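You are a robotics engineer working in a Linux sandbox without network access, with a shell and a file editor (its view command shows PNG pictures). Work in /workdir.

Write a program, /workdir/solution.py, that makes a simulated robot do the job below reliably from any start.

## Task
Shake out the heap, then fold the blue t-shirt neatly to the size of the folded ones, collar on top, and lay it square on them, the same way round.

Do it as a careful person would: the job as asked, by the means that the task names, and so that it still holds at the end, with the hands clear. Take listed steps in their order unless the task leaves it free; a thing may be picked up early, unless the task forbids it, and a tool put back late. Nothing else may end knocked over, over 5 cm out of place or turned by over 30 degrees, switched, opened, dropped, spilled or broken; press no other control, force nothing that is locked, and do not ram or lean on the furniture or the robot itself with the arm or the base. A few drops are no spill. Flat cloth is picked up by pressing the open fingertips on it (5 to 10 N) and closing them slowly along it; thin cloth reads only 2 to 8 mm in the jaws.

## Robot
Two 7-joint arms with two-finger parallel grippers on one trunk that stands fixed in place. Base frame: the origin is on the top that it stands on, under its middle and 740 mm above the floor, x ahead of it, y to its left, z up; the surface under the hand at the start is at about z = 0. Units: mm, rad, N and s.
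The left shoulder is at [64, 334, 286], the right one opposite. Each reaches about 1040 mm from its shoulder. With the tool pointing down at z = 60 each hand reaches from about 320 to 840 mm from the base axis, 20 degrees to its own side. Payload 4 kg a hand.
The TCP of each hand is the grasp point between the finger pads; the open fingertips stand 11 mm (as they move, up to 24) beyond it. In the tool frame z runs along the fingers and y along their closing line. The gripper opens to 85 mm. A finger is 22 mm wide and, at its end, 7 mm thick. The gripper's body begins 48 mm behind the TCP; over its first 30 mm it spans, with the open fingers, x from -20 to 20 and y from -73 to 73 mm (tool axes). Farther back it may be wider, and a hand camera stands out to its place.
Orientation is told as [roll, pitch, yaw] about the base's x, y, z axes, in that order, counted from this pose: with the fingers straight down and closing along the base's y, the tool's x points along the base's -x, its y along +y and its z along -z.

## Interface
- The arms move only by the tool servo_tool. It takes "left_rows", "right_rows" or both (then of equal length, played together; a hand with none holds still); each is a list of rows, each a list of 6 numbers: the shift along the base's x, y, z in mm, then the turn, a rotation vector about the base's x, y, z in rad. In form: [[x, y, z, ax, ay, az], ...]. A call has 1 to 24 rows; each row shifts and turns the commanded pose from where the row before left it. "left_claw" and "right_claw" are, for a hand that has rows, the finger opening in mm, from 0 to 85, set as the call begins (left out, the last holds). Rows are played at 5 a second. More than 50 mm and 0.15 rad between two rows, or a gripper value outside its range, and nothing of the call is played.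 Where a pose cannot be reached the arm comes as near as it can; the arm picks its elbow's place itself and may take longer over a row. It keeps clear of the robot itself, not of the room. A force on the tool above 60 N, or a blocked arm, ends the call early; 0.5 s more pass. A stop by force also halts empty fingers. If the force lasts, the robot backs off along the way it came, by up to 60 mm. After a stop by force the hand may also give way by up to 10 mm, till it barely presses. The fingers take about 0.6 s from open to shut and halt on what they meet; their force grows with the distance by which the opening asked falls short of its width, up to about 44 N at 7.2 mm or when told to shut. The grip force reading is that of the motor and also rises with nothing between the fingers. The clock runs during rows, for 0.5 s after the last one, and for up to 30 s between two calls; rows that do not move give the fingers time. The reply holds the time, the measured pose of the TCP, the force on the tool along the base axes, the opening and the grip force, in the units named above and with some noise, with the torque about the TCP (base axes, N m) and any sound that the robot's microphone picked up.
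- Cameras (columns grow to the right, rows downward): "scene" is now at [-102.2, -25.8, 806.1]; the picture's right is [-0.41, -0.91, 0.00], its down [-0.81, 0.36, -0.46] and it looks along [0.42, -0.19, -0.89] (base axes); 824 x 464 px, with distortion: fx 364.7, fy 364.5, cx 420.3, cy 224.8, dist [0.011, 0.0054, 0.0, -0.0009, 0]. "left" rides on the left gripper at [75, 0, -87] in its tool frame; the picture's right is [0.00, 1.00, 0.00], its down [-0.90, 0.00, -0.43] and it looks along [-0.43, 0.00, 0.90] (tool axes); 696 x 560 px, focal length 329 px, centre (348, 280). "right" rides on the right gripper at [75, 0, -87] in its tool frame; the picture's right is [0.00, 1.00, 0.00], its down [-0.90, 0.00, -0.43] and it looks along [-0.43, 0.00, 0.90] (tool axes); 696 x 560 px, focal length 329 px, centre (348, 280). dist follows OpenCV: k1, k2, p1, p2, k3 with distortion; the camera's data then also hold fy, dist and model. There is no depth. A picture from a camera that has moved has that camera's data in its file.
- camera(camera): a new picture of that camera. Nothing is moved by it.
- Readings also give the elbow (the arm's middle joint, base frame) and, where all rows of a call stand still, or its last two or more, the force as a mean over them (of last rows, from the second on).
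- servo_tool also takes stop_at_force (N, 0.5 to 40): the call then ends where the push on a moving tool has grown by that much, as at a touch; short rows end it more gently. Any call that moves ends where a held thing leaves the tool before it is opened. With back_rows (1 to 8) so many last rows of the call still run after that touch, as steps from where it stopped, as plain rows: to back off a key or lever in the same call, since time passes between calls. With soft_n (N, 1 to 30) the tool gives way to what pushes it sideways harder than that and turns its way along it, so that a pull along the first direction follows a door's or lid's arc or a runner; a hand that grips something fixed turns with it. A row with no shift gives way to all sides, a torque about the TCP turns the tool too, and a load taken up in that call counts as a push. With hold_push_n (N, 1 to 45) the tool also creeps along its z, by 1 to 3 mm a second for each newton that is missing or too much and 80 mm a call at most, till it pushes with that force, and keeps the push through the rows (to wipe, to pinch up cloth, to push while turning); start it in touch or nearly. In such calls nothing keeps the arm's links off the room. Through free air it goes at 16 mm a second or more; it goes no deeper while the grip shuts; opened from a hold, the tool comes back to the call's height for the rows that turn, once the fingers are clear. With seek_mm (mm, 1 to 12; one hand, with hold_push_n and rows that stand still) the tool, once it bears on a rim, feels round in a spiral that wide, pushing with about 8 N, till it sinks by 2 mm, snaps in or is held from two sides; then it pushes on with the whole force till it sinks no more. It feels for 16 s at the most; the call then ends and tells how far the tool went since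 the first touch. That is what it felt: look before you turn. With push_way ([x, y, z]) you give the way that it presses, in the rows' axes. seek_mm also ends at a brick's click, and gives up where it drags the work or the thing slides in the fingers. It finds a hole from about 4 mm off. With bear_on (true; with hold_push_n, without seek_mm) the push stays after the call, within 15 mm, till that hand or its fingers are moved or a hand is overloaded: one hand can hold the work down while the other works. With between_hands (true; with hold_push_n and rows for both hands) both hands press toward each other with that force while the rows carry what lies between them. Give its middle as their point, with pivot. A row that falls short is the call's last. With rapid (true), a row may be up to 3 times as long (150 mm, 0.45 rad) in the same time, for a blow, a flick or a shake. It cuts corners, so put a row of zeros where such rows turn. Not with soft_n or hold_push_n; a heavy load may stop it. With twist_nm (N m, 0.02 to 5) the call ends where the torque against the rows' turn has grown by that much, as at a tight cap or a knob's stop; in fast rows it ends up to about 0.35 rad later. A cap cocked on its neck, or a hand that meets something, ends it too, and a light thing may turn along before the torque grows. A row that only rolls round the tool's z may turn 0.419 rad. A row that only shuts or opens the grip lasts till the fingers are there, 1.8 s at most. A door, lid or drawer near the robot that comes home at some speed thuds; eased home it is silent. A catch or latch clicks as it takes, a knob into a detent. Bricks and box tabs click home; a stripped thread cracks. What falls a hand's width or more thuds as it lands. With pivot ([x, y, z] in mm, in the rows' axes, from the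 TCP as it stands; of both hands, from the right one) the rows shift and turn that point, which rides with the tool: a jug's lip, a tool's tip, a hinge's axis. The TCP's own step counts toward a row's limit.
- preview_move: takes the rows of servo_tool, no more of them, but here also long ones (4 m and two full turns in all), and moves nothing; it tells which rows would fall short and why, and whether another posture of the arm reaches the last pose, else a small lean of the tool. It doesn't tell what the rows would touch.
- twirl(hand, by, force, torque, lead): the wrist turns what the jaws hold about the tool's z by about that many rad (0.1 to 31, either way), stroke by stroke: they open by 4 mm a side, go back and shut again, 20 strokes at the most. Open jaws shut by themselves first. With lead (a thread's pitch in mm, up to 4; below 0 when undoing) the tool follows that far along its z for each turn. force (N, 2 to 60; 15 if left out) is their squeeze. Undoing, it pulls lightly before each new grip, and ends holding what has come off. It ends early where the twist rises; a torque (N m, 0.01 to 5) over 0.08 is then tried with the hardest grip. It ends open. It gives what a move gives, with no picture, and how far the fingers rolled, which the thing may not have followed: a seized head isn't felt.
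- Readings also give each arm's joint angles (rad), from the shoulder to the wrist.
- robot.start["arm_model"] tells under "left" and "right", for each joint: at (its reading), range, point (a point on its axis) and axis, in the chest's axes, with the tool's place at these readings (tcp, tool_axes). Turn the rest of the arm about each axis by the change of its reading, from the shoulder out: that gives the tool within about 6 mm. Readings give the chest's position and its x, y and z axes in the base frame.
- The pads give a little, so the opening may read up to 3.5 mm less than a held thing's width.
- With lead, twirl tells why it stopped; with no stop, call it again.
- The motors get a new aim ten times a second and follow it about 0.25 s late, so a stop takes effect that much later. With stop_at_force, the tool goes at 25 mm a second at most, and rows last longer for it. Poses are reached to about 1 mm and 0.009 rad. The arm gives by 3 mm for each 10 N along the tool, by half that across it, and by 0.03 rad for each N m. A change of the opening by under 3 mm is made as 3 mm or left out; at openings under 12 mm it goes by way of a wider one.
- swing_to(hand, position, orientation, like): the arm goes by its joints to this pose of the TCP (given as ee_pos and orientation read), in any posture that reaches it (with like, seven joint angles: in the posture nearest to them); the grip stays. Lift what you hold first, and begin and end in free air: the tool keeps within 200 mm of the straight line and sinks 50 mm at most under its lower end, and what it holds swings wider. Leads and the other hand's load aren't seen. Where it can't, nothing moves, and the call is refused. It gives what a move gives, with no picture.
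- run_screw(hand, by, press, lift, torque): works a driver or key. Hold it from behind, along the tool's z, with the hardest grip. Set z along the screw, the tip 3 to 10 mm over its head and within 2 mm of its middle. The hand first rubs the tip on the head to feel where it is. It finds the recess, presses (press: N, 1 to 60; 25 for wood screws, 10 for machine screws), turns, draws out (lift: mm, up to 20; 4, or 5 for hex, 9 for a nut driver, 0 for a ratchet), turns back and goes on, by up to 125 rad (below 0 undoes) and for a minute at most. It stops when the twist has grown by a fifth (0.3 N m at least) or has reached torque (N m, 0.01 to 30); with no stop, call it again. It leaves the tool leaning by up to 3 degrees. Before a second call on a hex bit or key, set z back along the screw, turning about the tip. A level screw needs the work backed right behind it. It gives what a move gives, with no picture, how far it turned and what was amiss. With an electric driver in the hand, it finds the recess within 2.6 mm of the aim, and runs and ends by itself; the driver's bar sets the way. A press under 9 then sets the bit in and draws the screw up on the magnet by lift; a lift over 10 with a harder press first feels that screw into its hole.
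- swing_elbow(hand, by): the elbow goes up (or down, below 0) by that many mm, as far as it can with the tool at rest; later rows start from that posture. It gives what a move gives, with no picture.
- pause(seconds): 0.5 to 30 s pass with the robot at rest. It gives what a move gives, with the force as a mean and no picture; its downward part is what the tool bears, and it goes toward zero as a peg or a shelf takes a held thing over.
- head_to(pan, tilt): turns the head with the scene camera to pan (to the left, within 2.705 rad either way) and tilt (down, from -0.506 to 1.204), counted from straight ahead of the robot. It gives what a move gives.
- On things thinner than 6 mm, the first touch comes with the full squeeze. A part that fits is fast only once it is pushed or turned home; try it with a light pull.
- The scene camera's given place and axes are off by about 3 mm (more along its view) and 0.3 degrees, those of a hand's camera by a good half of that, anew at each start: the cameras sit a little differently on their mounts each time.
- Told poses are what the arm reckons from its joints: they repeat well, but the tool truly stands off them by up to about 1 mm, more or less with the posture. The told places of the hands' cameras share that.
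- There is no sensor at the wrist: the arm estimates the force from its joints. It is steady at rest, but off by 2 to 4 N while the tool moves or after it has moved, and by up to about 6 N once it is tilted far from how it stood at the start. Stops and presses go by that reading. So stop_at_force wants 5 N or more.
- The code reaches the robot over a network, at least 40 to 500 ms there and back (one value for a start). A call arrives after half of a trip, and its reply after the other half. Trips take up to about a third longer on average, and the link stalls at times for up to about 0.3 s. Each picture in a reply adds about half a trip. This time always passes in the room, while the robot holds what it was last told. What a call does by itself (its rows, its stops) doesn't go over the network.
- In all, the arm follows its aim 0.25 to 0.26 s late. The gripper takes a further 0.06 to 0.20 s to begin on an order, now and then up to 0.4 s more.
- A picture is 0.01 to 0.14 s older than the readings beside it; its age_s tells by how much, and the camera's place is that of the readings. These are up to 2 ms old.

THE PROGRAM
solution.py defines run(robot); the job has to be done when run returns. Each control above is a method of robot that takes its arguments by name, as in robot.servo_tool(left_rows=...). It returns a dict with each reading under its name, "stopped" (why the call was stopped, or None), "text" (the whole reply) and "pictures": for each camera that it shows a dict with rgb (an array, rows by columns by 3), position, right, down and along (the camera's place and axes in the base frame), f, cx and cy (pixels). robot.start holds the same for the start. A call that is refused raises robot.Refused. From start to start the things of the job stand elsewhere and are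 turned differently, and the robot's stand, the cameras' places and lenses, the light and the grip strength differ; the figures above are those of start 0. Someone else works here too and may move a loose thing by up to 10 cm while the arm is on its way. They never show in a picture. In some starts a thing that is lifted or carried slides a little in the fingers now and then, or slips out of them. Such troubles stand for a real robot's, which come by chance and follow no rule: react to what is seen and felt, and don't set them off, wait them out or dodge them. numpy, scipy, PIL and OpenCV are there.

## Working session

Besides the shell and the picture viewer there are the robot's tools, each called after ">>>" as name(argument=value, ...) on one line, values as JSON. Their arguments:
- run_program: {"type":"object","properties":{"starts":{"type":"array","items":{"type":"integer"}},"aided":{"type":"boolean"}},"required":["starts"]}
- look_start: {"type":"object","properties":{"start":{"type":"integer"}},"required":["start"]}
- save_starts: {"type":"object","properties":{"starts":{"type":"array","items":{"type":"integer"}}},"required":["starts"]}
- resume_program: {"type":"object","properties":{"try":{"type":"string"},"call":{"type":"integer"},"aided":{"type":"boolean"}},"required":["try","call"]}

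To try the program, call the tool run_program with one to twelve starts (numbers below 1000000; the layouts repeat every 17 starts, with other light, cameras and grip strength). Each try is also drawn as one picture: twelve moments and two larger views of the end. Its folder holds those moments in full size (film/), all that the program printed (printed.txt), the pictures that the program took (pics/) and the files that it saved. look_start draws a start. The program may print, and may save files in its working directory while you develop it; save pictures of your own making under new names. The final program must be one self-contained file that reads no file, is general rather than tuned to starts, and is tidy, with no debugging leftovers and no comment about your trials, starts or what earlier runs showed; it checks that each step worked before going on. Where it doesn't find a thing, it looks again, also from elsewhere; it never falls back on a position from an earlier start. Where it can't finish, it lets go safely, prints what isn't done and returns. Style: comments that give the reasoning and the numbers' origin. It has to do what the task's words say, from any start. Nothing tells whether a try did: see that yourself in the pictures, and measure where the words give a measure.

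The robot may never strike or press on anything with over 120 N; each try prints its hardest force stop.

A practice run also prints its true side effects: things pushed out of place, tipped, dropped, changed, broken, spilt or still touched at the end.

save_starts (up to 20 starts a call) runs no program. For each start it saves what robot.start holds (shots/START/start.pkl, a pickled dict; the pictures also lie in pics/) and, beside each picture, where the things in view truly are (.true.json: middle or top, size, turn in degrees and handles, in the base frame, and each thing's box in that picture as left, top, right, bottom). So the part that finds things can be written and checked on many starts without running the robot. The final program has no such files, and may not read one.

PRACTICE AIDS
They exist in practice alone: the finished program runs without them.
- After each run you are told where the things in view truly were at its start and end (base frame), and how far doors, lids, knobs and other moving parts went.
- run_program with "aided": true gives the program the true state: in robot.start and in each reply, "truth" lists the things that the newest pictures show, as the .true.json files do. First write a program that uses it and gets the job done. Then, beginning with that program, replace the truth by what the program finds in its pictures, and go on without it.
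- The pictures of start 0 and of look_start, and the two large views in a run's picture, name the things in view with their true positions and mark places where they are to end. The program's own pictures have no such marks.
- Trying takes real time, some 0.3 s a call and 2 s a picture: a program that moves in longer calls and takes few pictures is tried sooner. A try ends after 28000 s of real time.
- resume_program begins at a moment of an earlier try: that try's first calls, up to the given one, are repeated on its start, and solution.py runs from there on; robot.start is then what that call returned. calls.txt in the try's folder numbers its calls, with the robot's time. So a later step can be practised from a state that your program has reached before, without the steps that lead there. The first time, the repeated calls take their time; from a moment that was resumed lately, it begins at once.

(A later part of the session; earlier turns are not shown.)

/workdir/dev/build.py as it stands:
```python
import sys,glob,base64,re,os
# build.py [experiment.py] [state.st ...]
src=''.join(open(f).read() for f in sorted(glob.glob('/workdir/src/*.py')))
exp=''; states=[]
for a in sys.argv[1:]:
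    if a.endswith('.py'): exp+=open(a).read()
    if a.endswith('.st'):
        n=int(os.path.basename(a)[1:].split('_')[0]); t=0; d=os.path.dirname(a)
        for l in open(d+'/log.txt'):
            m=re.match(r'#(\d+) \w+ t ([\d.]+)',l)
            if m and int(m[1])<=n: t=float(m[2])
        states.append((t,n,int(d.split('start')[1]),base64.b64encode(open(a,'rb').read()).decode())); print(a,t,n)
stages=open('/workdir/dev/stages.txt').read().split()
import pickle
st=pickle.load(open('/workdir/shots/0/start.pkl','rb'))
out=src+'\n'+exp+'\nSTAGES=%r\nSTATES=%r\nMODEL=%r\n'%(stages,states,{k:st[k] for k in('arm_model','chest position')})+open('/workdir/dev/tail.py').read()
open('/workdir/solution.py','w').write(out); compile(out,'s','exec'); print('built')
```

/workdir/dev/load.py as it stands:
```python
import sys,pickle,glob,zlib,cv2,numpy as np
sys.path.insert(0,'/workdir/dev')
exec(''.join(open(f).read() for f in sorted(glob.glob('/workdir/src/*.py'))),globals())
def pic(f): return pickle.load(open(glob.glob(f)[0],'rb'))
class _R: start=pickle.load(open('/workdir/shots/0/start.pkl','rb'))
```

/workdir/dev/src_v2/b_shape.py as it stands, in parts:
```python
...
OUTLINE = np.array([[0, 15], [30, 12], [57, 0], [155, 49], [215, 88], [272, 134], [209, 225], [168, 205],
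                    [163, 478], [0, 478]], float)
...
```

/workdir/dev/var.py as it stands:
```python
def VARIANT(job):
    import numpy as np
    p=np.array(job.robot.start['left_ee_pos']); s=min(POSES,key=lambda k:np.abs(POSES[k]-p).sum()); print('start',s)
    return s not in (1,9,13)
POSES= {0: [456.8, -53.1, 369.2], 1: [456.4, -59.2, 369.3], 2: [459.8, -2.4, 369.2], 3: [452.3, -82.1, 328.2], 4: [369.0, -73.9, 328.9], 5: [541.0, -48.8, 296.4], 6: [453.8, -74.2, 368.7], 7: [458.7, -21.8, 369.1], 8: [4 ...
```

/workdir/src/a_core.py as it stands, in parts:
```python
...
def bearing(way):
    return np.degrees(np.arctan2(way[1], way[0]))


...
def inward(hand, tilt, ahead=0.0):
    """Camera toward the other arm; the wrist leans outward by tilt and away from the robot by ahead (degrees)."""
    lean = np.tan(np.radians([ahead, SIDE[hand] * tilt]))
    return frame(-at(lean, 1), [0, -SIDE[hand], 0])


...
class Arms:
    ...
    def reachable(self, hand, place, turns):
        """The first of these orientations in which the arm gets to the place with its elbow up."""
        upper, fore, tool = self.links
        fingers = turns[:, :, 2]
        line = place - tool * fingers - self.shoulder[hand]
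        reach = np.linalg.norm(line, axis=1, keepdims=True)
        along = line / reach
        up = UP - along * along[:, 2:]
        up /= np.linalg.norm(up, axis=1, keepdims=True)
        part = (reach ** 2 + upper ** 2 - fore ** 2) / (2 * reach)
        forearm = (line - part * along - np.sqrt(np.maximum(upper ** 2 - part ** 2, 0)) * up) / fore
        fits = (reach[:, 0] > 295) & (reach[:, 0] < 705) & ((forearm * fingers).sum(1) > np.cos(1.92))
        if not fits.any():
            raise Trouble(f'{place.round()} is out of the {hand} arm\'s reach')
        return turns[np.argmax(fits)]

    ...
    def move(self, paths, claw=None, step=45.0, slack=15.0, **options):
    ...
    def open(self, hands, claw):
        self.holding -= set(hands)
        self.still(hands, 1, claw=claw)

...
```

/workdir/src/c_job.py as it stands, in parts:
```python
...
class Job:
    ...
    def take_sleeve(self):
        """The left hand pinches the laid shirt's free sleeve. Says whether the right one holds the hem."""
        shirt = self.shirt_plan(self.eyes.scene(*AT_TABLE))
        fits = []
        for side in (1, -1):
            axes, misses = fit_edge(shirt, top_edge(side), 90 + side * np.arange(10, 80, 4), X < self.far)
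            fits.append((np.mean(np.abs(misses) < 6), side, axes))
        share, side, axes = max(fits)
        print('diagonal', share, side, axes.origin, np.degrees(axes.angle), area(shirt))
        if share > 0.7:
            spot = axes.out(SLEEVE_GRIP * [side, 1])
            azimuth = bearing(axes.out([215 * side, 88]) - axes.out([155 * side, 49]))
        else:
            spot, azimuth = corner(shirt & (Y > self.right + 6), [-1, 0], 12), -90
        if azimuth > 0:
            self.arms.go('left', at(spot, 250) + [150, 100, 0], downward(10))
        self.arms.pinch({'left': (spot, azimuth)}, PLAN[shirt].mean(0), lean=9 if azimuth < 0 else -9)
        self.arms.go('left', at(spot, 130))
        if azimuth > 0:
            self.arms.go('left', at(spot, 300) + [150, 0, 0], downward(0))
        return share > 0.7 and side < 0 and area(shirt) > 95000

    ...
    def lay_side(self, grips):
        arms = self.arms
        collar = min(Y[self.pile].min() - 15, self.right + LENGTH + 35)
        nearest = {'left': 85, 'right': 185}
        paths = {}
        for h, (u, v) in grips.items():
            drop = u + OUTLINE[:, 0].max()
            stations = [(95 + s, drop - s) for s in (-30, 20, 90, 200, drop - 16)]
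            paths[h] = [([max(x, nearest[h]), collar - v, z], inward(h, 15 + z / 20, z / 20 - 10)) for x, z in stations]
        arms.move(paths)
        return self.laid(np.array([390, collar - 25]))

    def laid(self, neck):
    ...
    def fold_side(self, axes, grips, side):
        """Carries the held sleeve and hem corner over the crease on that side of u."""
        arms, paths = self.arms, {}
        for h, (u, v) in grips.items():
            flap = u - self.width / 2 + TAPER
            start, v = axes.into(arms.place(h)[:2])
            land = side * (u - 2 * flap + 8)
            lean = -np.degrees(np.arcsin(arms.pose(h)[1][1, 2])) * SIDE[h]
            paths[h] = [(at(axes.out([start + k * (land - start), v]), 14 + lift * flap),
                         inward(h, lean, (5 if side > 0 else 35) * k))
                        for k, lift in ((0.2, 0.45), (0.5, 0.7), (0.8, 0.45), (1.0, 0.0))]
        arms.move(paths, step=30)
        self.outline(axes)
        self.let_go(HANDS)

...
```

```bash
cd /workdir && cat dev/fake.py dev/top.py dev/pick.py dev/show.py; cat /tmp/t.py; ls runs
```

```text
# kinematic stand-in for the robot: checks reach along the rows
exec(open('/workdir/dev/load.py').read())
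import kin
np.set_printoptions(precision=1,suppress=True,linewidth=200)
class Fake:
    Refused=RuntimeError
    def __init__(s,start=0):
        s.start=pickle.load(open(f'/workdir/shots/{start}/start.pkl','rb')); s.A={h:kin.Arm(s.start,h) for h in HANDS}
        s.q={h:np.array(s.start[h+'_joint angles']) for h in HANDS}; s.t=0; s.verbose=True
    def rep(s):
        r={'stopped':None,'time_s':s.t}
        for h in HANDS:
            t,R,_,_=s.A[h].fk(s.q[h]); r[h+'_ee_pos']=t; r[h+'_orientation']=Rotation.from_matrix(R@LEVEL_TOOL).as_euler('xyz'); r[h+'_opening']=3; r[h+'_mean force']=[0,0,0]
        return r
    def swivel(s,h):
        t,R,P,_=s.A[h].fk(s.q[h]); S,E,W=P[1],P[3],P[5]; n=unit(W-S); up=unit(UP-n*n[2])
        return np.degrees(np.arctan2((E-S)@np.cross(up,n),(E-S)@up))
    def gap(s):
        pts={}
        for h in HANDS:
            t,R,P,_=s.A[h].fk(s.q[h]); pts[h]=np.concatenate([np.linspace(P[0],P[1],5),np.linspace(P[1],P[3],10),np.linspace(P[3],P[5],10),np.linspace(P[5],t-70*R[:,2],8),[t+R@[75,0,-87]]])
        return np.linalg.norm(pts['left'][:,None]-pts['right'][None],axis=2).min()
    def servo_tool(s,**k):
        hs=[h for h in HANDS if h+'_rows' in k]; n=len(k[hs[0]+'_rows']); s.t+=0.2*n+0.8; assert n<=24
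        pose={h:s.A[h].fk(s.q[h])[:2] for h in hs}; worst={h:0 for h in hs}; lim={h:np.zeros(7) for h in hs}; gap=1e3
        for i in range(n):
            for h in hs:
                row=np.array(k[h+'_rows'][i]); f=3 if k.get('rapid') else 1
                assert np.linalg.norm(row[:3])<=50*f and np.linalg.norm(row[3:])<=0.15*f,row
                pose[h]=(pose[h][0]+row[:3],Rotation.from_rotvec(row[3:]).as_matrix()@pose[h][1])
                s.q[h],e=kin.ik(s.A[h],*pose[h],s.q[h]); worst[h]=max(worst[h],e); lim[h]=np.maximum(lim[h],np.abs(s.q[h])/s.A[h].rng[:,1])
            gap=min(gap,s.gap())
        for h in hs:
            bad=worst[h]>0.01 or lim[h].max()>0.985 or gap<100
            if s.verbose or bad: print('  ',h[0],n,pose[h][0].round(),'fingers',(pose[h][1][:,2]*100).round(),'q',s.q[h],'sw %.0f gap %.0f'%(s.swivel(h),gap),'LIMIT %s e %.2f'%(np.flatnonzero(lim[h]>0.985)+1,worst[h]) if bad else '')
        return s.rep()
    def swing_to(s,hand,position,orientation,like):
        R=Rotation.from_euler('xyz',orientation).as_matrix()@LEVEL_TOOL; rg=np.random.default_rng(0); out=[]
        for i in range(12):
            q,e=kin.ik(s.A[hand],np.array(position),R,np.array(like)+(i>0)*rg.normal(0,0.6,7))
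            if e<1e-3: out.append(q)
        s.q[hand]=min(out,key=lambda q:np.linalg.norm(q-like)); s.t+=3
        if s.verbose: print('   swing',hand[0],np.round(position),s.q[hand],'sw %.0f'%s.swivel(hand))
        return s.rep()
    def pause(s,seconds): return s.rep()
    def head_to(s,**k): return s.rep()
def load_state(job,f):
    st=pickle.loads(zlib.decompress(open(glob.glob(f)[0],'rb').read())); job.__dict__.update({k:Axes(*v[1:]) if isinstance(v,tuple) and isinstance(v[0],str) else v for k,v in st['job'].items()}); job.eyes.table_hue=st['hue']; return st
import sys,pickle,cv2,numpy as np
sys.path.insert(0,'/workdir/dev')
from geo import *
from show import sheet
# top.py out cols scale files  (ortho views of the work area); env BOX
import os
x0,x1,y0,y1=map(float,os.environ.get('BOX','50,620,-480,200').split(','))
z=float(os.environ.get('Z',2))
out,cols,s=sys.argv[1],int(sys.argv[2]),float(sys.argv[3]); ims=[]
for f in sys.argv[4:]:
    p=pickle.load(open(f,'rb')); im=ortho(p,x0,x1,y0,y1,s,z)
    im=np.clip(im.astype(float)*float(os.environ.get('GAIN',1.4)),0,255).astype(np.uint8)
    im=grid(im,int(x0),int(x1),int(y0),int(y1),s)[:,:,::-1].copy()
    t=p.get('truth')
    if t:
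        for k,c in enumerate(t['own_corners']+[t['neck']]):
            q=(int((y1-c[1])/s),int((x1-c[0])/s)); cv2.circle(im,q,2,(255,0,255),-1); cv2.putText(im,'0123N'[k],(q[0]+3,q[1]),0,0.4,(255,0,255),1)
    cv2.putText(im,f.replace('runs/','').replace('.pkl','').replace('start','s')+' '+str(t['lies_open'] if t else ''),(3,im.shape[0]-5),0,0.42,(0,255,255),1); ims.append(im)
sheet(ims,cols,out)
import sys,glob,pickle
# pick.py run tag [camera] -> files
run,tags=sys.argv[1],sys.argv[2].split(','); cam=sys.argv[3] if len(sys.argv)>3 else 'scene'
for d in sorted(glob.glob(f'/workdir/runs/{run}*'),key=lambda d:int(d.split('start')[1])):
    for f in sorted(glob.glob(d+f'/p*_{cam}.pkl')):
        if pickle.load(open(f,'rb'))['tag'] in tags: print(f.replace('/workdir/',''))
import sys,glob,pickle,cv2,numpy as np
# usage: show.py out cols scale files...
def sheet(ims,cols,out):
    h=max(i.shape[0] for i in ims); w=max(i.shape[1] for i in ims)
    rows=(len(ims)+cols-1)//cols; S=np.zeros((rows*h,cols*w,3),np.uint8)
    for k,i in enumerate(ims): S[k//cols*h:k//cols*h+i.shape[0],k%cols*w:k%cols*w+i.shape[1]]=i
    cv2.imwrite(out,S)
if __name__=='__main__':
    out,cols,sc=sys.argv[1],int(sys.argv[2]),float(sys.argv[3]); ims=[]
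    for f in sys.argv[4:]:
        if f.endswith('pkl'):
            p=pickle.load(open(f,'rb')); im=p['rgb'][:,:,::-1].copy(); t=p.get('tag','')
        else: im=cv2.imread(f); t=''
        im=cv2.resize(im,None,fx=sc,fy=sc,interpolation=cv2.INTER_AREA if sc<1 else cv2.INTER_CUBIC)
        cv2.putText(im,f.replace('runs/','').replace('.pkl','').replace('start','s')+' '+str(t),(3,12),0,0.42,(0,255,255),1); ims.append(im)
    sheet(ims,cols,out)
exec(open('/workdir/dev/fake.py').read())
def P(s,n): return View(pic(f'/workdir/runs/022_start{s}/p{n:03d}*'),None)
for s in (12,3):
    print('------',s)
    job=Job(Fake(s)); job.robot.verbose=False; a=job.arms
    seq=iter(sorted(glob.glob(f'/workdir/runs/022_start{s}/p*.pkl')))
    job.robot.camera=lambda camera:{'pictures':{camera:pic(next(seq))}}
    job.survey()
    def show(st,n):
        job.robot.camera=lambda camera:{'pictures':{camera:pic(f'/workdir/runs/022_start{st}/p{n:03d}*')}}
    a.go('left',[230,-200,250],frame([0.1,-0.5,-0.85],UP))
    for st,n in ((5,49),(2,52),(5,103)):
        job.hang_from('left'); a.go('right',[400,-40,330],frame([-0.3,1,0.05],UP)); a.holding=set(HANDS)
        job.lay_diagonal(500); show(st if s==12 else 3,n if s==12 else 216); print(job.take_sleeve())
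    grips = {'left': np.array([180.0, 100.0]), 'right': np.array([140.0, 460.0])}
    show(s,137 if s==12 else 228)
    for k in range(2):
        print('hold'); job.hold_side(grips); print('lay'); axes,miss,front=job.lay_side(grips); print(miss,front)
        if k==0: print('turn'); grips=job.turn_over(axes)
    job.pull_straight(axes); print('far'); job.fold_side(axes,grips,1); g=job.take_near_side(axes,9); print('near'); job.fold_side(axes,g,-1)
    for co in (True,False):
        if s==3: job.far=556
        show(12,153); print('half',co); ax=job.fold_half(axes,co)
        show(*((12,165) if co else (13,206))); job.transfer(ax,-1 if co else 1)
002_start9
003_start0
004_start0
004_start1
004_start12
004_start5
005_start0
006_start0
007_start0
008_start0
009_start0
010_start0
011_start0
012_start0
012_start1
012_start10
012_start12
012_start3
012_start5
013_start0
014_start0
015_start0
016_start0
017_start0
018_start0
019_start0
019_start1
019_start12
019_start3
019_start5
019_start6
020_start6
021_start12
022_start0
022_start1
022_start10
022_start12
022_start13
022_start16
022_start2
022_start3
022_start5
022_start6
022_start7
022_start9
```

```bash
cd /workdir && ls runs/022_start12 | head -80 | tr '\n' ' '; time python3 /tmp/t.py 2>&1 | head -120
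```

```text
calls.txt film film.png log.txt p004_scene.pkl p005_left.pkl p006_right.pkl p008_left.pkl p009_scene.pkl p017_scene.pkl p019_right.pkl p021_right.pkl p022_scene.pkl p024_right.pkl p032_scene.pkl p034_left.pkl p036_left.pkl p037_scene.pkl p039_left.pkl p049_scene.pkl p057_scene.pkl p061_scene.pkl p065_scene.pkl p070_scene.pkl p072_right.pkl p074_right.pkl p075_scene.pkl p077_right.pkl p087_scene.pkl p095_scene.pkl p099_scene.pkl p103_scene.pkl p108_scene.pkl p110_right.pkl p112_right.pkl p113_scene.pkl p115_right.pkl p125_scene.pkl p133_scene.pkl p137_scene.pkl p139_scene.pkl p142_scene.pkl p147_scene.pkl p152_scene.pkl p153_scene.pkl p158_scene.pkl p164_left.pkl p165_scene.pkl p171_scene.pkl p173_scene.pkl p179_scene.pkl p181_left.pkl pics printed.txt s000_survey.st s008_pick_heap.st s015_take_lowest.st s026_hand_over.st s031_take_lowest.st s041_lay_diagonal.st s047_take_sleeve.st s053_hold_side.st s057_lay_open.st s061_hold_side.st s069_take_lowest.st s079_lay_diagonal.st s085_take_sleeve.st s091_hold_side.st s095_lay_open.st s099_hold_side.st s107_take_lowest.st s117_lay_diagonal.st s123_take_sleeve.st s129_hold_side.st s133_lay_open.st s137_fold_far_side.st s141_fold_near_side.st s152_fold_half.st s162_transfer.st solution.py ------ 12
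table 556.0 -434.0 fill [0.9 0.8] [(array([347., 236.]), array([220., 250.]), np.float64(1.5707963267948966)), (array([ 253.5, -217. ]), array([177.3, 228.7]), np.float64(0.8921338648832708))]
pile [346.5 244. ] 2.2025983333587646 210.84706115722656 237.830078125 43.0 0.9218891443486018 [33.7 -7.1]
diagonal 0.9882352941176471 1 [ 275.9 -325.5] 136.39958179508193 121664.0
   l 17 [ 197. -120.   28.] fingers [  4. -15. -99.] q [ 1.3  0.7 -0.   1.9 -0.   0.4 -3. ] sw 1 gap 258 LIMIT [7] e 0.00
   l 3 [ 197. -120.   28.] fingers [  4. -15. -99.] q [ 1.3  0.7 -0.   1.9 -0.   0.4 -3. ] sw 1 gap 263 LIMIT [7] e 0.00
   l 3 [ 197. -120.   28.] fingers [  4. -15. -99.] q [ 1.3  0.7 -0.   1.9 -0.   0.4 -3. ] sw 1 gap 263 LIMIT [7] e 0.00
   l 3 [ 197. -120.  154.] fingers [  4. -15. -99.] q [ 1.3  0.5  0.   1.8 -0.   0.7 -3.1] sw 0 gap 259 LIMIT [7] e 0.00
False
diagonal 1.0 1 [ 265.5 -321.4] 134.29948845218024 135348.0
   l 17 [ 194. -113.   28.] fingers [  3. -15. -99.] q [ 1.2  0.7 -0.   2.   0.   0.3 -3.1] sw 2 gap 263 LIMIT [7] e 0.00
   l 3 [ 194. -113.   28.] fingers [  3. -15. -99.] q [ 1.2  0.7 -0.   2.   0.   0.3 -3.1] sw 2 gap 268 LIMIT [7] e 0.00
   l 3 [ 194. -113.   28.] fingers [  3. -15. -99.] q [ 1.2  0.7 -0.   2.   0.   0.3 -3.1] sw 2 gap 268 LIMIT [7] e 0.00
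   l 3 [ 194. -113.  154.] fingers [  3. -15. -99.] q [ 1.2  0.4 -0.1  1.9  0.   0.7 -3. ] sw 2 gap 264 LIMIT [7] e 0.00
False
diagonal 1.0 -1 [269.4 -22.2] 51.41873200864615 122588.0
True
hold
lay
   r 24 [ 391. -389.  136.] fingers [  7.  35. -93.] q [-1.   0.5 -0.7  2.1 -0.1  0.7  2. ] sw -19 gap 157 LIMIT [6] e 0.01
laid [443.2  76.3] -4.143344421944704 print 0.0 collar 0.8313253012048193 near [-2. -0.  0. -1. -1.  1. -0.  0. -1. -3. -3. -2. -3. -3. -3.] grips [array([94.6, 90.7]), array([ 80.6, 452.6])]
2.9413662 False
turn
near {'left': array([227.3, 146.3]), 'right': array([133.5, 463.6])}
hold
lay
   r 24 [ 357. -394.  165.] fingers [  5.  38. -93.] q [-1.1  0.4 -0.7  2.1 -0.2  0.9  2.1] sw -16 gap 122 LIMIT [6] e 0.00
laid [443.2  76.3] -4.143344421944704 print 0.0 collar 0.8313253012048193 near [-2. -0.  0. -1. -1.  1. -0.  0. -1. -3. -3. -2. -3. -3. -3.] grips [array([145.1, 133.5]), array([ 74.4, 456.7])]
2.9413662 False
laid [443.2  76.3] -4.143344421944704 print 0.0 collar 0.8313253012048193 near [-2. -0.  0. -1. -1.  1. -0.  0. -1. -3. -3. -2. -3. -3. -3.] grips [array([159.3, 122.3]), array([112.1, 449.8])]
far
outline v 3.0 475.0 
   near [ -88. -158. -198. -230. -254. -244. -206. -165. -167. -167. -167. -166. -167. -166. -164.] 
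   far  [ 74. 139. 159. 187. 189. 169. 166. 168. 168. 168. 168. 166. 165. 163. 161.]
near {'left': array([227.3, 146.3]), 'right': array([133.5, 463.6])}
near
outline v 3.0 475.0 
   near [ -88. -158. -198. -230. -254. -244. -206. -165. -167. -167. -167. -166. -167. -166. -164.] 
   far  [ 74. 139. 159. 187. 189. 169. 166. 168. 168. 168. 168. 166. 165. 163. 161.]
   l 4 [467. -68. 164.] fingers [-57. -13. -81.] q [-2.4 -1.2 -2.4  0.6 -1.   2.   1.2] sw -40 gap 265 LIMIT [6] e 0.00
half True
outline v 0.0 482.0 
   near [ -66.  -80.  -90.  -94.  -96.  -98.  -99.  -97.  -99. -101. -103. -105. -109. -110. -110. -108.] 
   far  [ 76. 108. 108. 108. 105. 105. 103. 103. 103. 100.  98. 100. 100.  99.  97.  92.]
corners {'left': array([-71.2,  36.2]), 'right': array([78.7, 33.3])}
outline v 2.0 484.0 
   near [ -77.  -90.  -97.  -99. -102. -102. -101. -100. -100.  -99. -101. -102. -104. -105. -104. -100.] 
   far  [ 82.  98.  99. 100. 100.  99. 101. 102. 102. 101. 100. 104. 105. 105. 104.  89.]
outline v 308.0 519.0 
   near [ -90.  -99. -100. -100. -101. -100.  -96.] 
   far  [123. 129. 128. 127. 125. 124. 121.]
corners {'left': array([-72.2, 332.4]), 'right': array([101.7, 334.5])}
   l 24 [372. 343. 327.] fingers [-21. -46. -86.] q [ 0.1  0.3  0.7  1.6 -0.5  1.7  2.1] sw -13 gap 88 LIMIT [] e 0.00
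   r 24 [379. 147. 326.] fingers [-25.  44. -86.] q [ 0.5  0.6 -0.5  1.2 -0.3  1.2  0.8] sw -17 gap 88 LIMIT [] e 0.00
half False
outline v 0.0 482.0 
   near [ -66.  -80.  -90.  -94.  -96.  -98.  -99.  -97.  -99. -101. -103. -105. -109. -110. -110. -108.] 
   far  [ 76. 108. 108. 108. 105. 105. 103. 103. 103. 100.  98. 100. 100.  99.  97.  92.]
corners {'left': array([-84. , 468.8]), 'right': array([ 83.7, 451.9])}
outline v 2.0 484.0 
   near [ -77.  -90.  -97.  -99. -102. -102. -101. -100. -100.  -99. -101. -102. -104. -105. -104. -100.] 
   far  [ 82.  98.  99. 100. 100.  99. 101. 102. 102. 101. 100. 104. 105. 105. 104.  89.]
outline v -29.0 226.0 
   near [ -32. -117. -118. -117. -109. -104.  -88.  -75.] 
   far  [ 85.  98.  83. 103. 117. 128. 103.  40.]
corners {'left': array([-55.4, 203.9]), 'right': array([ 51.9, 171.5])}
   l 16 [ 366. -120.   34.] fingers [ 45.  -5. -89.] q [ 1.4  0.8  0.3  1.8  0.6  0.4 -1.7] sw -10 gap 69 LIMIT [] e 0.00
   r 16 [ 497. -102.   34.] fingers [-45.   5. -89.] q [ 0.1  1.1 -0.6  1.2  0.3  1.4  2.4] sw -34 gap 69 LIMIT [] e 0.00
   l 3 [ 366. -120.   34.] fingers [ 45.  -5. -89.] q [ 1.4  0.8  0.3  1.8  0.6  0.4 -1.7] sw -10 gap 81 LIMIT [] e 0.00
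   r 3 [ 497. -102.   34.] fingers [-45.   5. -89.] q [ 0.1  1.1 -0.6  1.2  0.3  1.4  2.4] sw -34 gap 81 LIMIT [] e 0.00
   l 3 [ 366. -120.   34.] fingers [ 45.  -5. -89.] q [ 1.4  0.8  0.3  1.8  0.6  0.4 -1.7] sw -10 gap 81 LIMIT [] e 0.00
   r 3 [ 497. -102.   34.] fingers [-45.   5. -89.] q [ 0.1  1.1 -0.6  1.2  0.3  1.4  2.4] sw -34 gap 81 LIMIT [] e 0.00
   l 24 [376. 312. 326.] fingers [-34. -45. -83.] q [ 0.3  0.4  0.8  1.6 -0.5  1.8  2.3] sw -19 gap 68 LIMIT [] e 0.00
   r 24 [375. 179. 327.] fingers [-12.  43. -89.] q [ 0.6  0.5 -0.4  1.2 -0.2  1.1  0.4] sw -15 gap 68 LIMIT [] e 0.00
   l 7 [221. 306. 298.] fingers [-54. -46. -71.] q [ 0.3  0.3  0.8  2.  -0.3  1.8  2.3] sw -13 gap 81 LIMIT [] e 0.00
   r 7 [220. 173. 301.] fingers [-35.  42. -84.] q [ 0.6  0.5 -0.5  1.5 -0.4  1.   0.3] sw -15 gap 81 LIMIT [] e 0.00
   l 14 [458. 315.  72.] fingers [-54. -46. -71.] q [ 0.1  1.1  0.6  1.4 -0.7  1.7  2.4] sw -30 gap 81 LIMIT [] e 0.00
   r 14 [458. 182.  75.] fingers [-35.  42. -84.] q [ 0.5  1.1 -0.4  1.1 -0.3  1.1  0.6] sw -22 gap 81 LIMIT [] e 0.00
   l 1 [458. 315.  72.] fingers [-54. -46. -71.] q [ 0.1  1.1  0.6  1.4 -0.7  1.7  2.4] sw -30 gap 81 LIMIT [] e 0.00
   r 1 [458. 182.  75.] fingers [-35.  42. -84.] q [ 0.5  1.1 -0.4  1.1 -0.3  1.1  0.6] sw -22 gap 81 LIMIT [] e 0.00
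   l 4 [458. 315. 202.] fingers [-54. -46. -71.] q [ 0.1  0.9  0.7  1.3 -0.6  1.9  2.3] sw -29 gap 81 LIMIT [] e 0.00
   r 4 [458. 182. 205.] fingers [-35.  42. -84.] q [ 0.5  0.9 -0.4  0.9 -0.3  1.3  0.5] sw -21 gap 81 LIMIT [] e 0.00
------ 3
table 500.0 -388.0 fill [0.9 0.7] [(array([270., 374.]), array([220., 252.]), np.float64(1.5707963267948966)), (array([ 183.1, -180.4]), array([160.4, 224.4]), np.float64(0.6923343985787929))]
pile [278. 387.] -1.4033418597069752e-14 218.0 252.0 25.0 0.9535394635392904 [ 35.4 -12.3]
diagonal 0.9529411764705882 -1 [282.4  92.2] 44.3175389762604 101324.0
True
diagonal 0.9529411764705882 -1 [282.4  92.2] 44.3175389762604 101324.0
True
diagonal 0.9529411764705882 -1 [282.4  92.2] 44.3175389762604 101324.0
True
hold
lay
   r 24 [ 391. -343.  136.] fingers [  7.  35. -93.] q [-0.8  0.4 -0.6  2.1 -0.2  0.7  2. ] sw -16 gap 212 LIMIT [6] e 0.01
laid [376.  108.8] 1.2030369494440176 print 9136.0 collar 0.8674698795180723 near [-5. -4. -0.  1.  2.  1.  0. -1.  8.  7.  6.  5.  3. -0. -1.] grips [array([153.2,  87. ]), array([105.6, 446.1])]
6.872684 True
turn
near {'left': array([215.5, 136.8]), 'right': array([131.4, 473.2])}
hold
lay
   r 24 [ 397. -356.  122.] fingers [  8.  34. -94.] q [-0.9  0.5 -0.6  2.1 -0.2  0.6  2. ] sw -17 gap 181 LIMIT [6] e 0.00
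laid [376.  108.8] 1.2030369494440176 print 9136.0 collar 0.8674698795180723 near [-5. -4. -0.  1.  2.  1.  0. -1.  8.  7.  6.  5.  3. -0. -1.] grips [array([187.9, 124.6]), array([ 96.7, 459.1])]
6.872684 True
laid [376.  108.8] 1.2030369494440176 print 9136.0 collar 0.8674698795180723 near [-5. -4. -0.  1.  2.  1.  0. -1.  8.  7.  6.  5.  3. -0. -1.] grips [array([200.3, 128.8]), array([102. , 461.4])]
far
outline v 2.0 484.0 
   near [ -90. -159. -198. -228. -247. -234. -204. -161. -164. -164. -167. -167. -168. -167. -165. -162.] 
   far  [ 84. 129. 148. 164. 159. 157. 150. 147. 143. 140. 137. 133. 130. 127. 127. 102.]
near {'left': array([215.6, 136.8]), 'right': array([131.4, 473.2])}
near
outline v 2.0 484.0 
   near [ -90. -159. -198. -228. -247. -234. -204. -161. -164. -164. -167. -167. -168. -167. -165. -162.] 
   far  [ 84. 129. 148. 164. 159. 157. 150. 147. 143. 140. 137. 133. 130. 127. 127. 102.]
half True
outline v 27.0 523.0 
   near [ -3. -22. -32. -39. -43. -50. -53. -53. -58. -63. -67. -74. -79. -83. -86. -86.] 
   far  [123. 170. 170. 167. 165. 160. 155. 153. 150. 145. 141. 138. 136. 133. 128. 124.]
corners {'left': array([-72.5,  42.2]), 'right': array([81.7, 40. ])}
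outline v 8.0 493.0 
   near [ -76.  -91.  -98. -101. -104. -105. -103. -102. -103. -101. -104. -105. -106. -107. -107. -104.] 
real	0m9.908s
user	0m10.102s
sys	0m0.272s
```

View /workdir/start0/pics/000_scene.png

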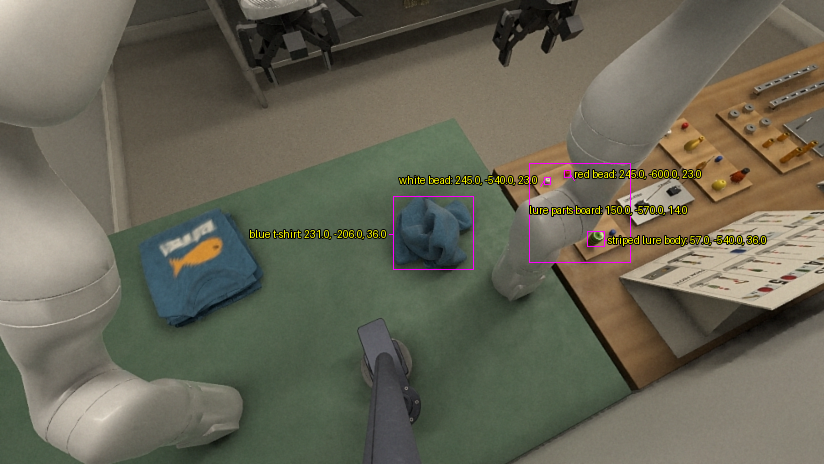

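```bash
cd /workdir && R=runs/022_start12; BOX=50,620,-480,200 python3 dev/top.py /tmp/a.png 4 1.6 $R/p125_scene.pkl $R/p137_scene.pkl $R/p139_scene.pkl $R/p142_scene.pkl $R/p147_scene.pkl $R/p152_scene.pkl $R/p153_scene.pkl $R/p158_scene.pkl $R/p164_left.pkl $R/p165_scene.pkl; python3 dev/show.py /tmp/b.png 2 1 $R/p171_scene.pkl $R/p173_scene.pkl $R/p179_scene.pkl $R/p181_left.pkl; cat dev/src_v2/c_job.py | sed -n '/def lay_open/,/def fold_far_side/p'
```

```text
    def lay_open(self):
        arms = self.arms
        middle = self.far - 25 - self.width / 2
        collar = min(Y[self.pile].min() - 15, self.right + LENGTH + 35)
        sleeve, hem = collar - SLEEVE_GRIP[1], collar - HEM_GRIP[1]
        # x and z of the sleeve hand, then of the hem hand
        stations = [(130, 530, 195, 495), (135, 475, 195, 440), (190, 440, 205, 400), (290, 340, 250, 300),
                    (middle + SLEEVE_GRIP[0] - 30, 40, middle + HEM_GRIP[0] - 30, 40)]
        paths = {h: [] for h in HANDS}
        for k, (xl, zl, xr, zr) in enumerate(stations):
            share = k / (len(stations) - 1)
            paths['left'].append(([xl, sleeve, zl], inward('left', 40 - 20 * share, 10 - 20 * share)))
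            paths['right'].append(([xr, hem, zr], inward('right', 35 - 25 * share, 25 - 35 * share)))
        arms.move(paths)
        for _ in range(3):
            shirt = self.shirt_plan(self.eyes.scene(*AT_TABLE))
            near_neck = np.linalg.norm(PLAN - [middle - 10, collar - 25], axis=2) < 65
            axes, misses = fit_edge(shirt, np.r_[COLLAR_EDGE, NEAR_EDGE], np.arange(-16, 17, 4), near_neck)
            room = self.far - 20 - max(axes.out([[self.width / 2, 0], [self.width / 2, LENGTH]])[:, 0])
            print('laid', axes.origin, np.degrees(axes.angle), 'room', room, 'collar', np.mean(np.abs(misses[:len(COLLAR_EDGE)]) < 6),
                  'near', misses[len(COLLAR_EDGE):][::5].round())
            if room < 12:
                break
            arms.move({h: [(arms.place(h) + [room, 0, 0], None)] for h in HANDS})
        return axes if room > -15 and np.mean(np.abs(misses[len(COLLAR_EDGE):]) < 30) > 0.9 else None

    def fold_path(self, hand, axes, line, length, turns):
        """Carries the held point over the fold line u = line, to lie that length beyond it."""
        u, v = axes.into(self.arms.place(hand)[:2])
        land = line - np.sign(line) * (length - 6)
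        arc = [(0.25, 0.5), (0.5, 0.62), (0.75, 0.5), (1.0, 0.0)]
        return [(at(axes.out([u + k * (land - u), v]), 34 + lift * length), turns(k)) for k, lift in arc]

    def fold_far_side(self, axes):
```

View /tmp/a.png

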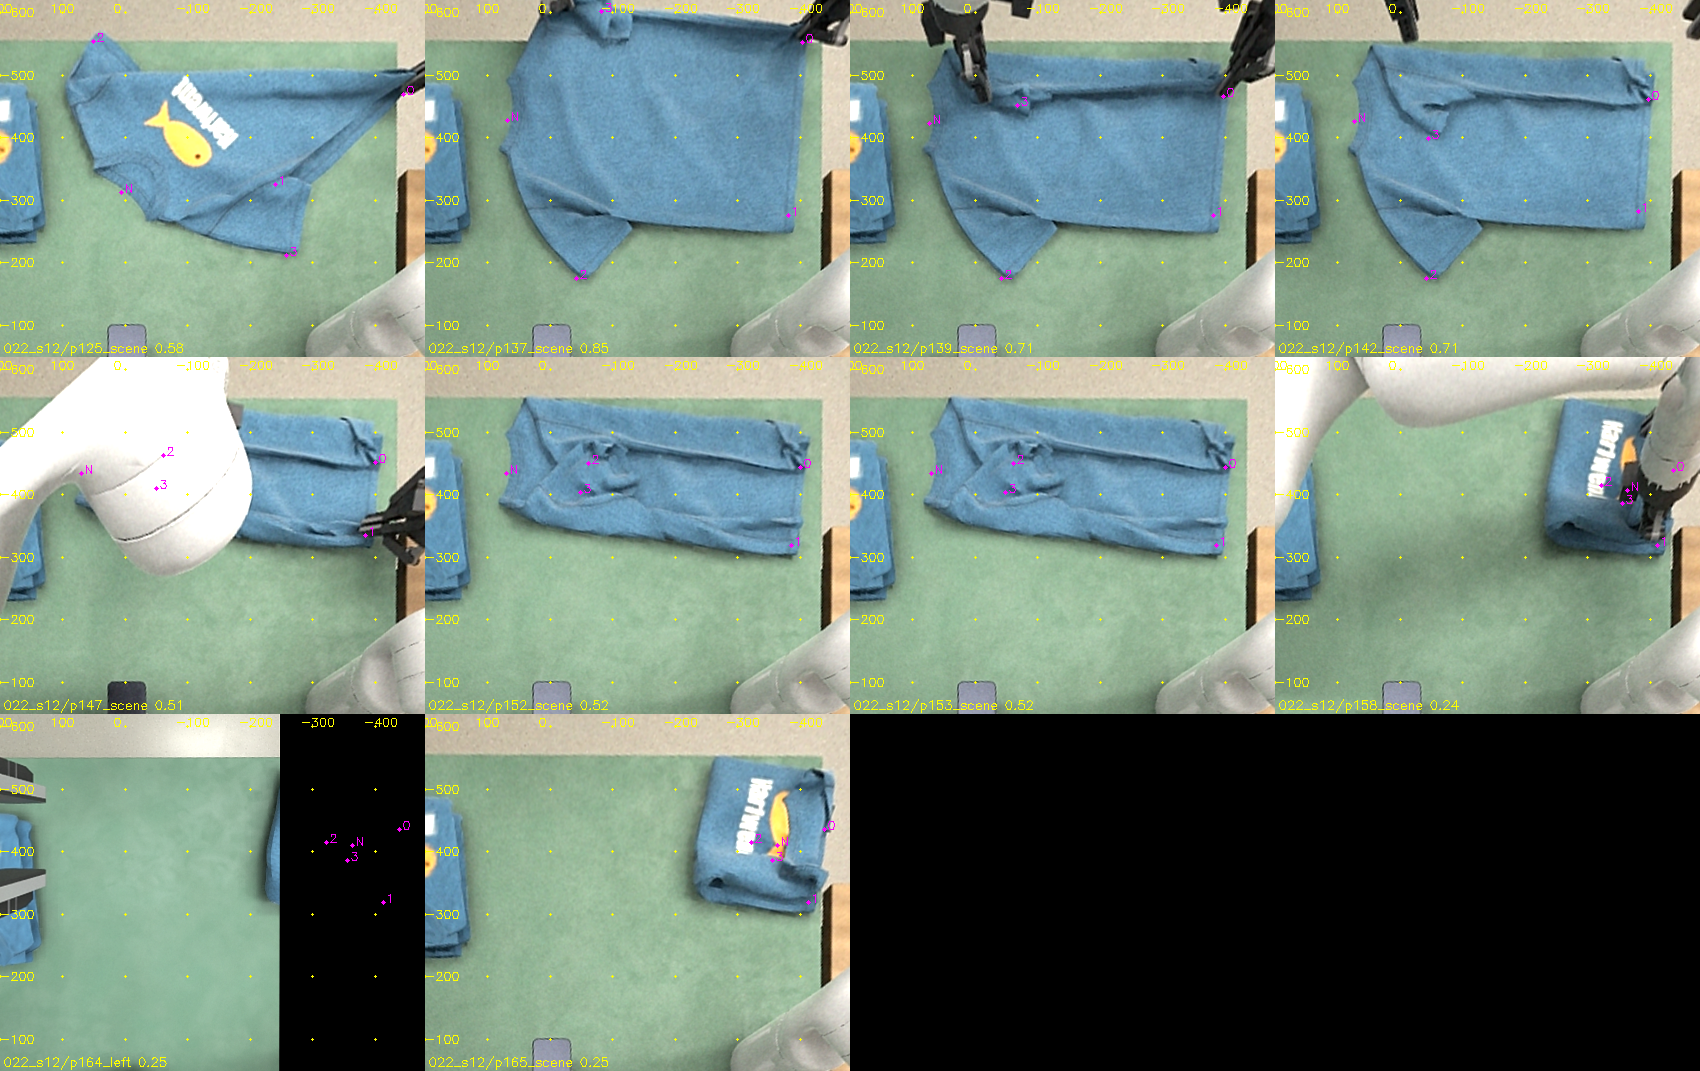

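View /tmp/b.png

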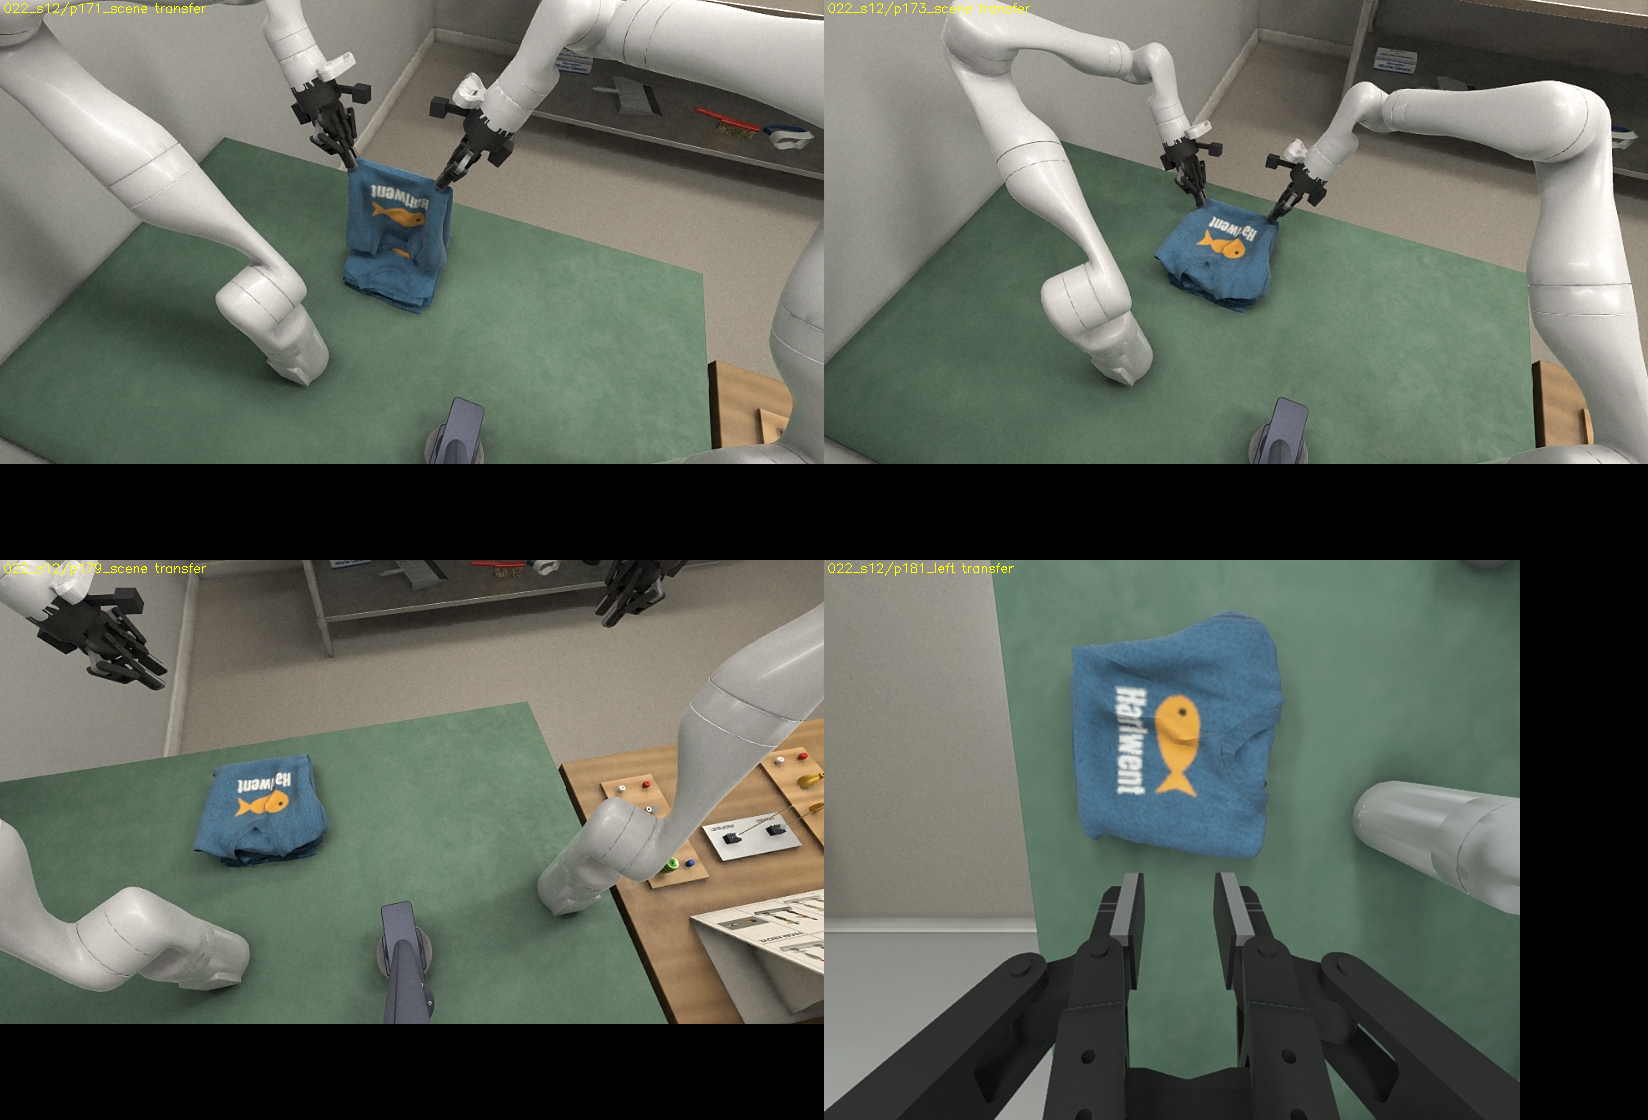

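```bash
cd /workdir && python3 - <<'E'
import re
f='src/c_job.py'; s=open(f).read()
s=s.replace("azimuth = bearing(axes.out([215 * side, 88]) - axes.out([155 * side, 49]))","azimuth = min(70, bearing(axes.out([215 * side, 88]) - axes.out([155 * side, 49])))")
s=s.replace("""        paths = {}
        for h, (u, v) in grips.items():
            drop = u + OUTLINE[:, 0].max()
            stations = [(95 + s, drop - s) for s in (-30, 20, 90, 200, drop - 16)]
            paths[h] = [([max(x, nearest[h]), collar - v, z], inward(h, 15 + z / 20, z / 20 - 10)) for x, z in stations]
        arms.move(paths)
        return self.laid(np.array([390, collar - 25]))""","""        paths, foot = {}, np.clip(self.far - 435, 90, 125)
        for h, (u, v) in grips.items():
            drop = u + OUTLINE[:, 0].max()
            stations = [(foot + s, drop - s) for s in (-30, 20, 90, 200, drop - 16)]
            paths[h] = [([max(x, nearest[h]), collar - v, z], inward(h, 15 + z / 20, z / 15 - 10)) for x, z in stations]
        arms.move(paths)
        return self.laid(np.array([foot + 290, collar - 25]))""")
s=s.replace("(5 if side > 0 else 35) * k","-side * 28 * k")
s=s.replace("< 260:","< 230:")
open(f,'w').write(s)
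f='src/a_core.py'; s=open(f).read()
s=s.replace("np.cos(1.92)","np.cos(1.88)")
open(f,'w').write(s)
E
python3 /tmp/t.py 2>&1 | grep -B2 -E "LIMIT \[[0-9]|Trace|Error" | cut -c1-170 | head -60; python3 dev/build.py dev/var.py
```

```text
hold
lay
   r 24 [ 418. -389.  136.] fingers [  4.  35. -94.] q [-1.   0.6 -0.7  2.   0.   0.8  1.9] sw -23 gap 141 LIMIT [6] e 0.00
--
hold
lay
   r 24 [ 404. -393.  144.] fingers [  3.  36. -93.] q [-1.   0.6 -0.8  2.   0.   0.8  1.9] sw -23 gap 107 LIMIT [6] e 0.00
--
hold
lay
   l 24 [408.  34. 156.] fingers [  2. -37. -93.] q [-0.1  0.5 -0.8  1.9  0.1  0.6  0.9] sw 23 gap 190 LIMIT [6] e 0.00
   r 24 [ 387. -343.  136.] fingers [  4.  35. -94.] q [-0.9  0.5 -0.7  2.1 -0.1  0.7  1.9] sw -19 gap 190 LIMIT [6] e 0.00
--
hold
lay
   r 24 [ 372. -357.  143.] fingers [  3.  36. -93.] q [-1.   0.5 -0.8  2.1 -0.1  0.7  1.9] sw -20 gap 152 LIMIT [6] e 0.00
--
   l 3 [ 364. -124.   34.] fingers [ 45.  -5. -89.] q [ 1.4  0.8  0.2  1.8  0.6  0.4 -1.7] sw -9 gap 89 LIMIT [] e 0.00
   r 3 [ 503. -104.   34.] fingers [-45.   5. -89.] q [ 0.1  1.2 -0.6  1.1  0.3  1.4  2.4] sw -34 gap 89 LIMIT [] e 0.00
   l 24 [379. 458. 322.] fingers [-36. -44. -83.] q [-0.   0.6  1.   1.4 -0.5  2.   2.8] sw -33 gap 72 LIMIT [6] e 0.00
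built
```

```bash
cd /workdir && python3 - <<'E'
f='src/c_job.py'; s=open(f).read()
s=s.replace("nearest = {'left': 85, 'right': 185}","nearest, ahead = {'left': 90, 'right': 195}, {'left': 0.04, 'right': 0.075}")
s=s.replace("inward(h, 15 + z / 20, z / 15 - 10)","inward(h, 15 + z / 20, ahead[h] * z - 10)")
open(f,'w').write(s)
E
python3 /tmp/t.py 2>&1 | grep -B1 -E "LIMIT \[[0-9]|Trace|Error" | cut -c1-170 | head -60; python3 dev/build.py dev/var.py
```

```text
lay
   r 24 [ 418. -389.  136.] fingers [  3.  35. -94.] q [-1.   0.6 -0.8  2.   0.1  0.8  1.8] sw -25 gap 132 LIMIT [6] e 0.00
--
   l 24 [446. -58. 195.] fingers [  5. -40. -92.] q [-1.9 -0.7 -2.1  1.7 -1.1  1.2  1.8] sw -38 gap 97 LIMIT [] e 0.00
   r 24 [ 405. -393.  144.] fingers [  2.  36. -93.] q [-1.   0.6 -0.8  2.   0.1  0.8  1.8] sw -25 gap 97 LIMIT [6] e 0.00
--
lay
   r 24 [ 387. -343.  136.] fingers [  3.  35. -94.] q [-0.9  0.5 -0.7  2.1 -0.1  0.7  1.9] sw -20 gap 180 LIMIT [6] e 0.00
--
lay
   r 24 [ 373. -357.  143.] fingers [  2.  36. -93.] q [-1.   0.5 -0.8  2.1 -0.   0.8  1.9] sw -22 gap 145 LIMIT [6] e 0.00
--
   r 3 [ 503. -104.   34.] fingers [-45.   5. -89.] q [ 0.1  1.2 -0.6  1.1  0.3  1.4  2.4] sw -34 gap 89 LIMIT [] e 0.00
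   l 24 [379. 458. 322.] fingers [-36. -44. -83.] q [-0.   0.6  1.   1.4 -0.5  2.   2.8] sw -33 gap 72 LIMIT [6] e 0.00
built
```

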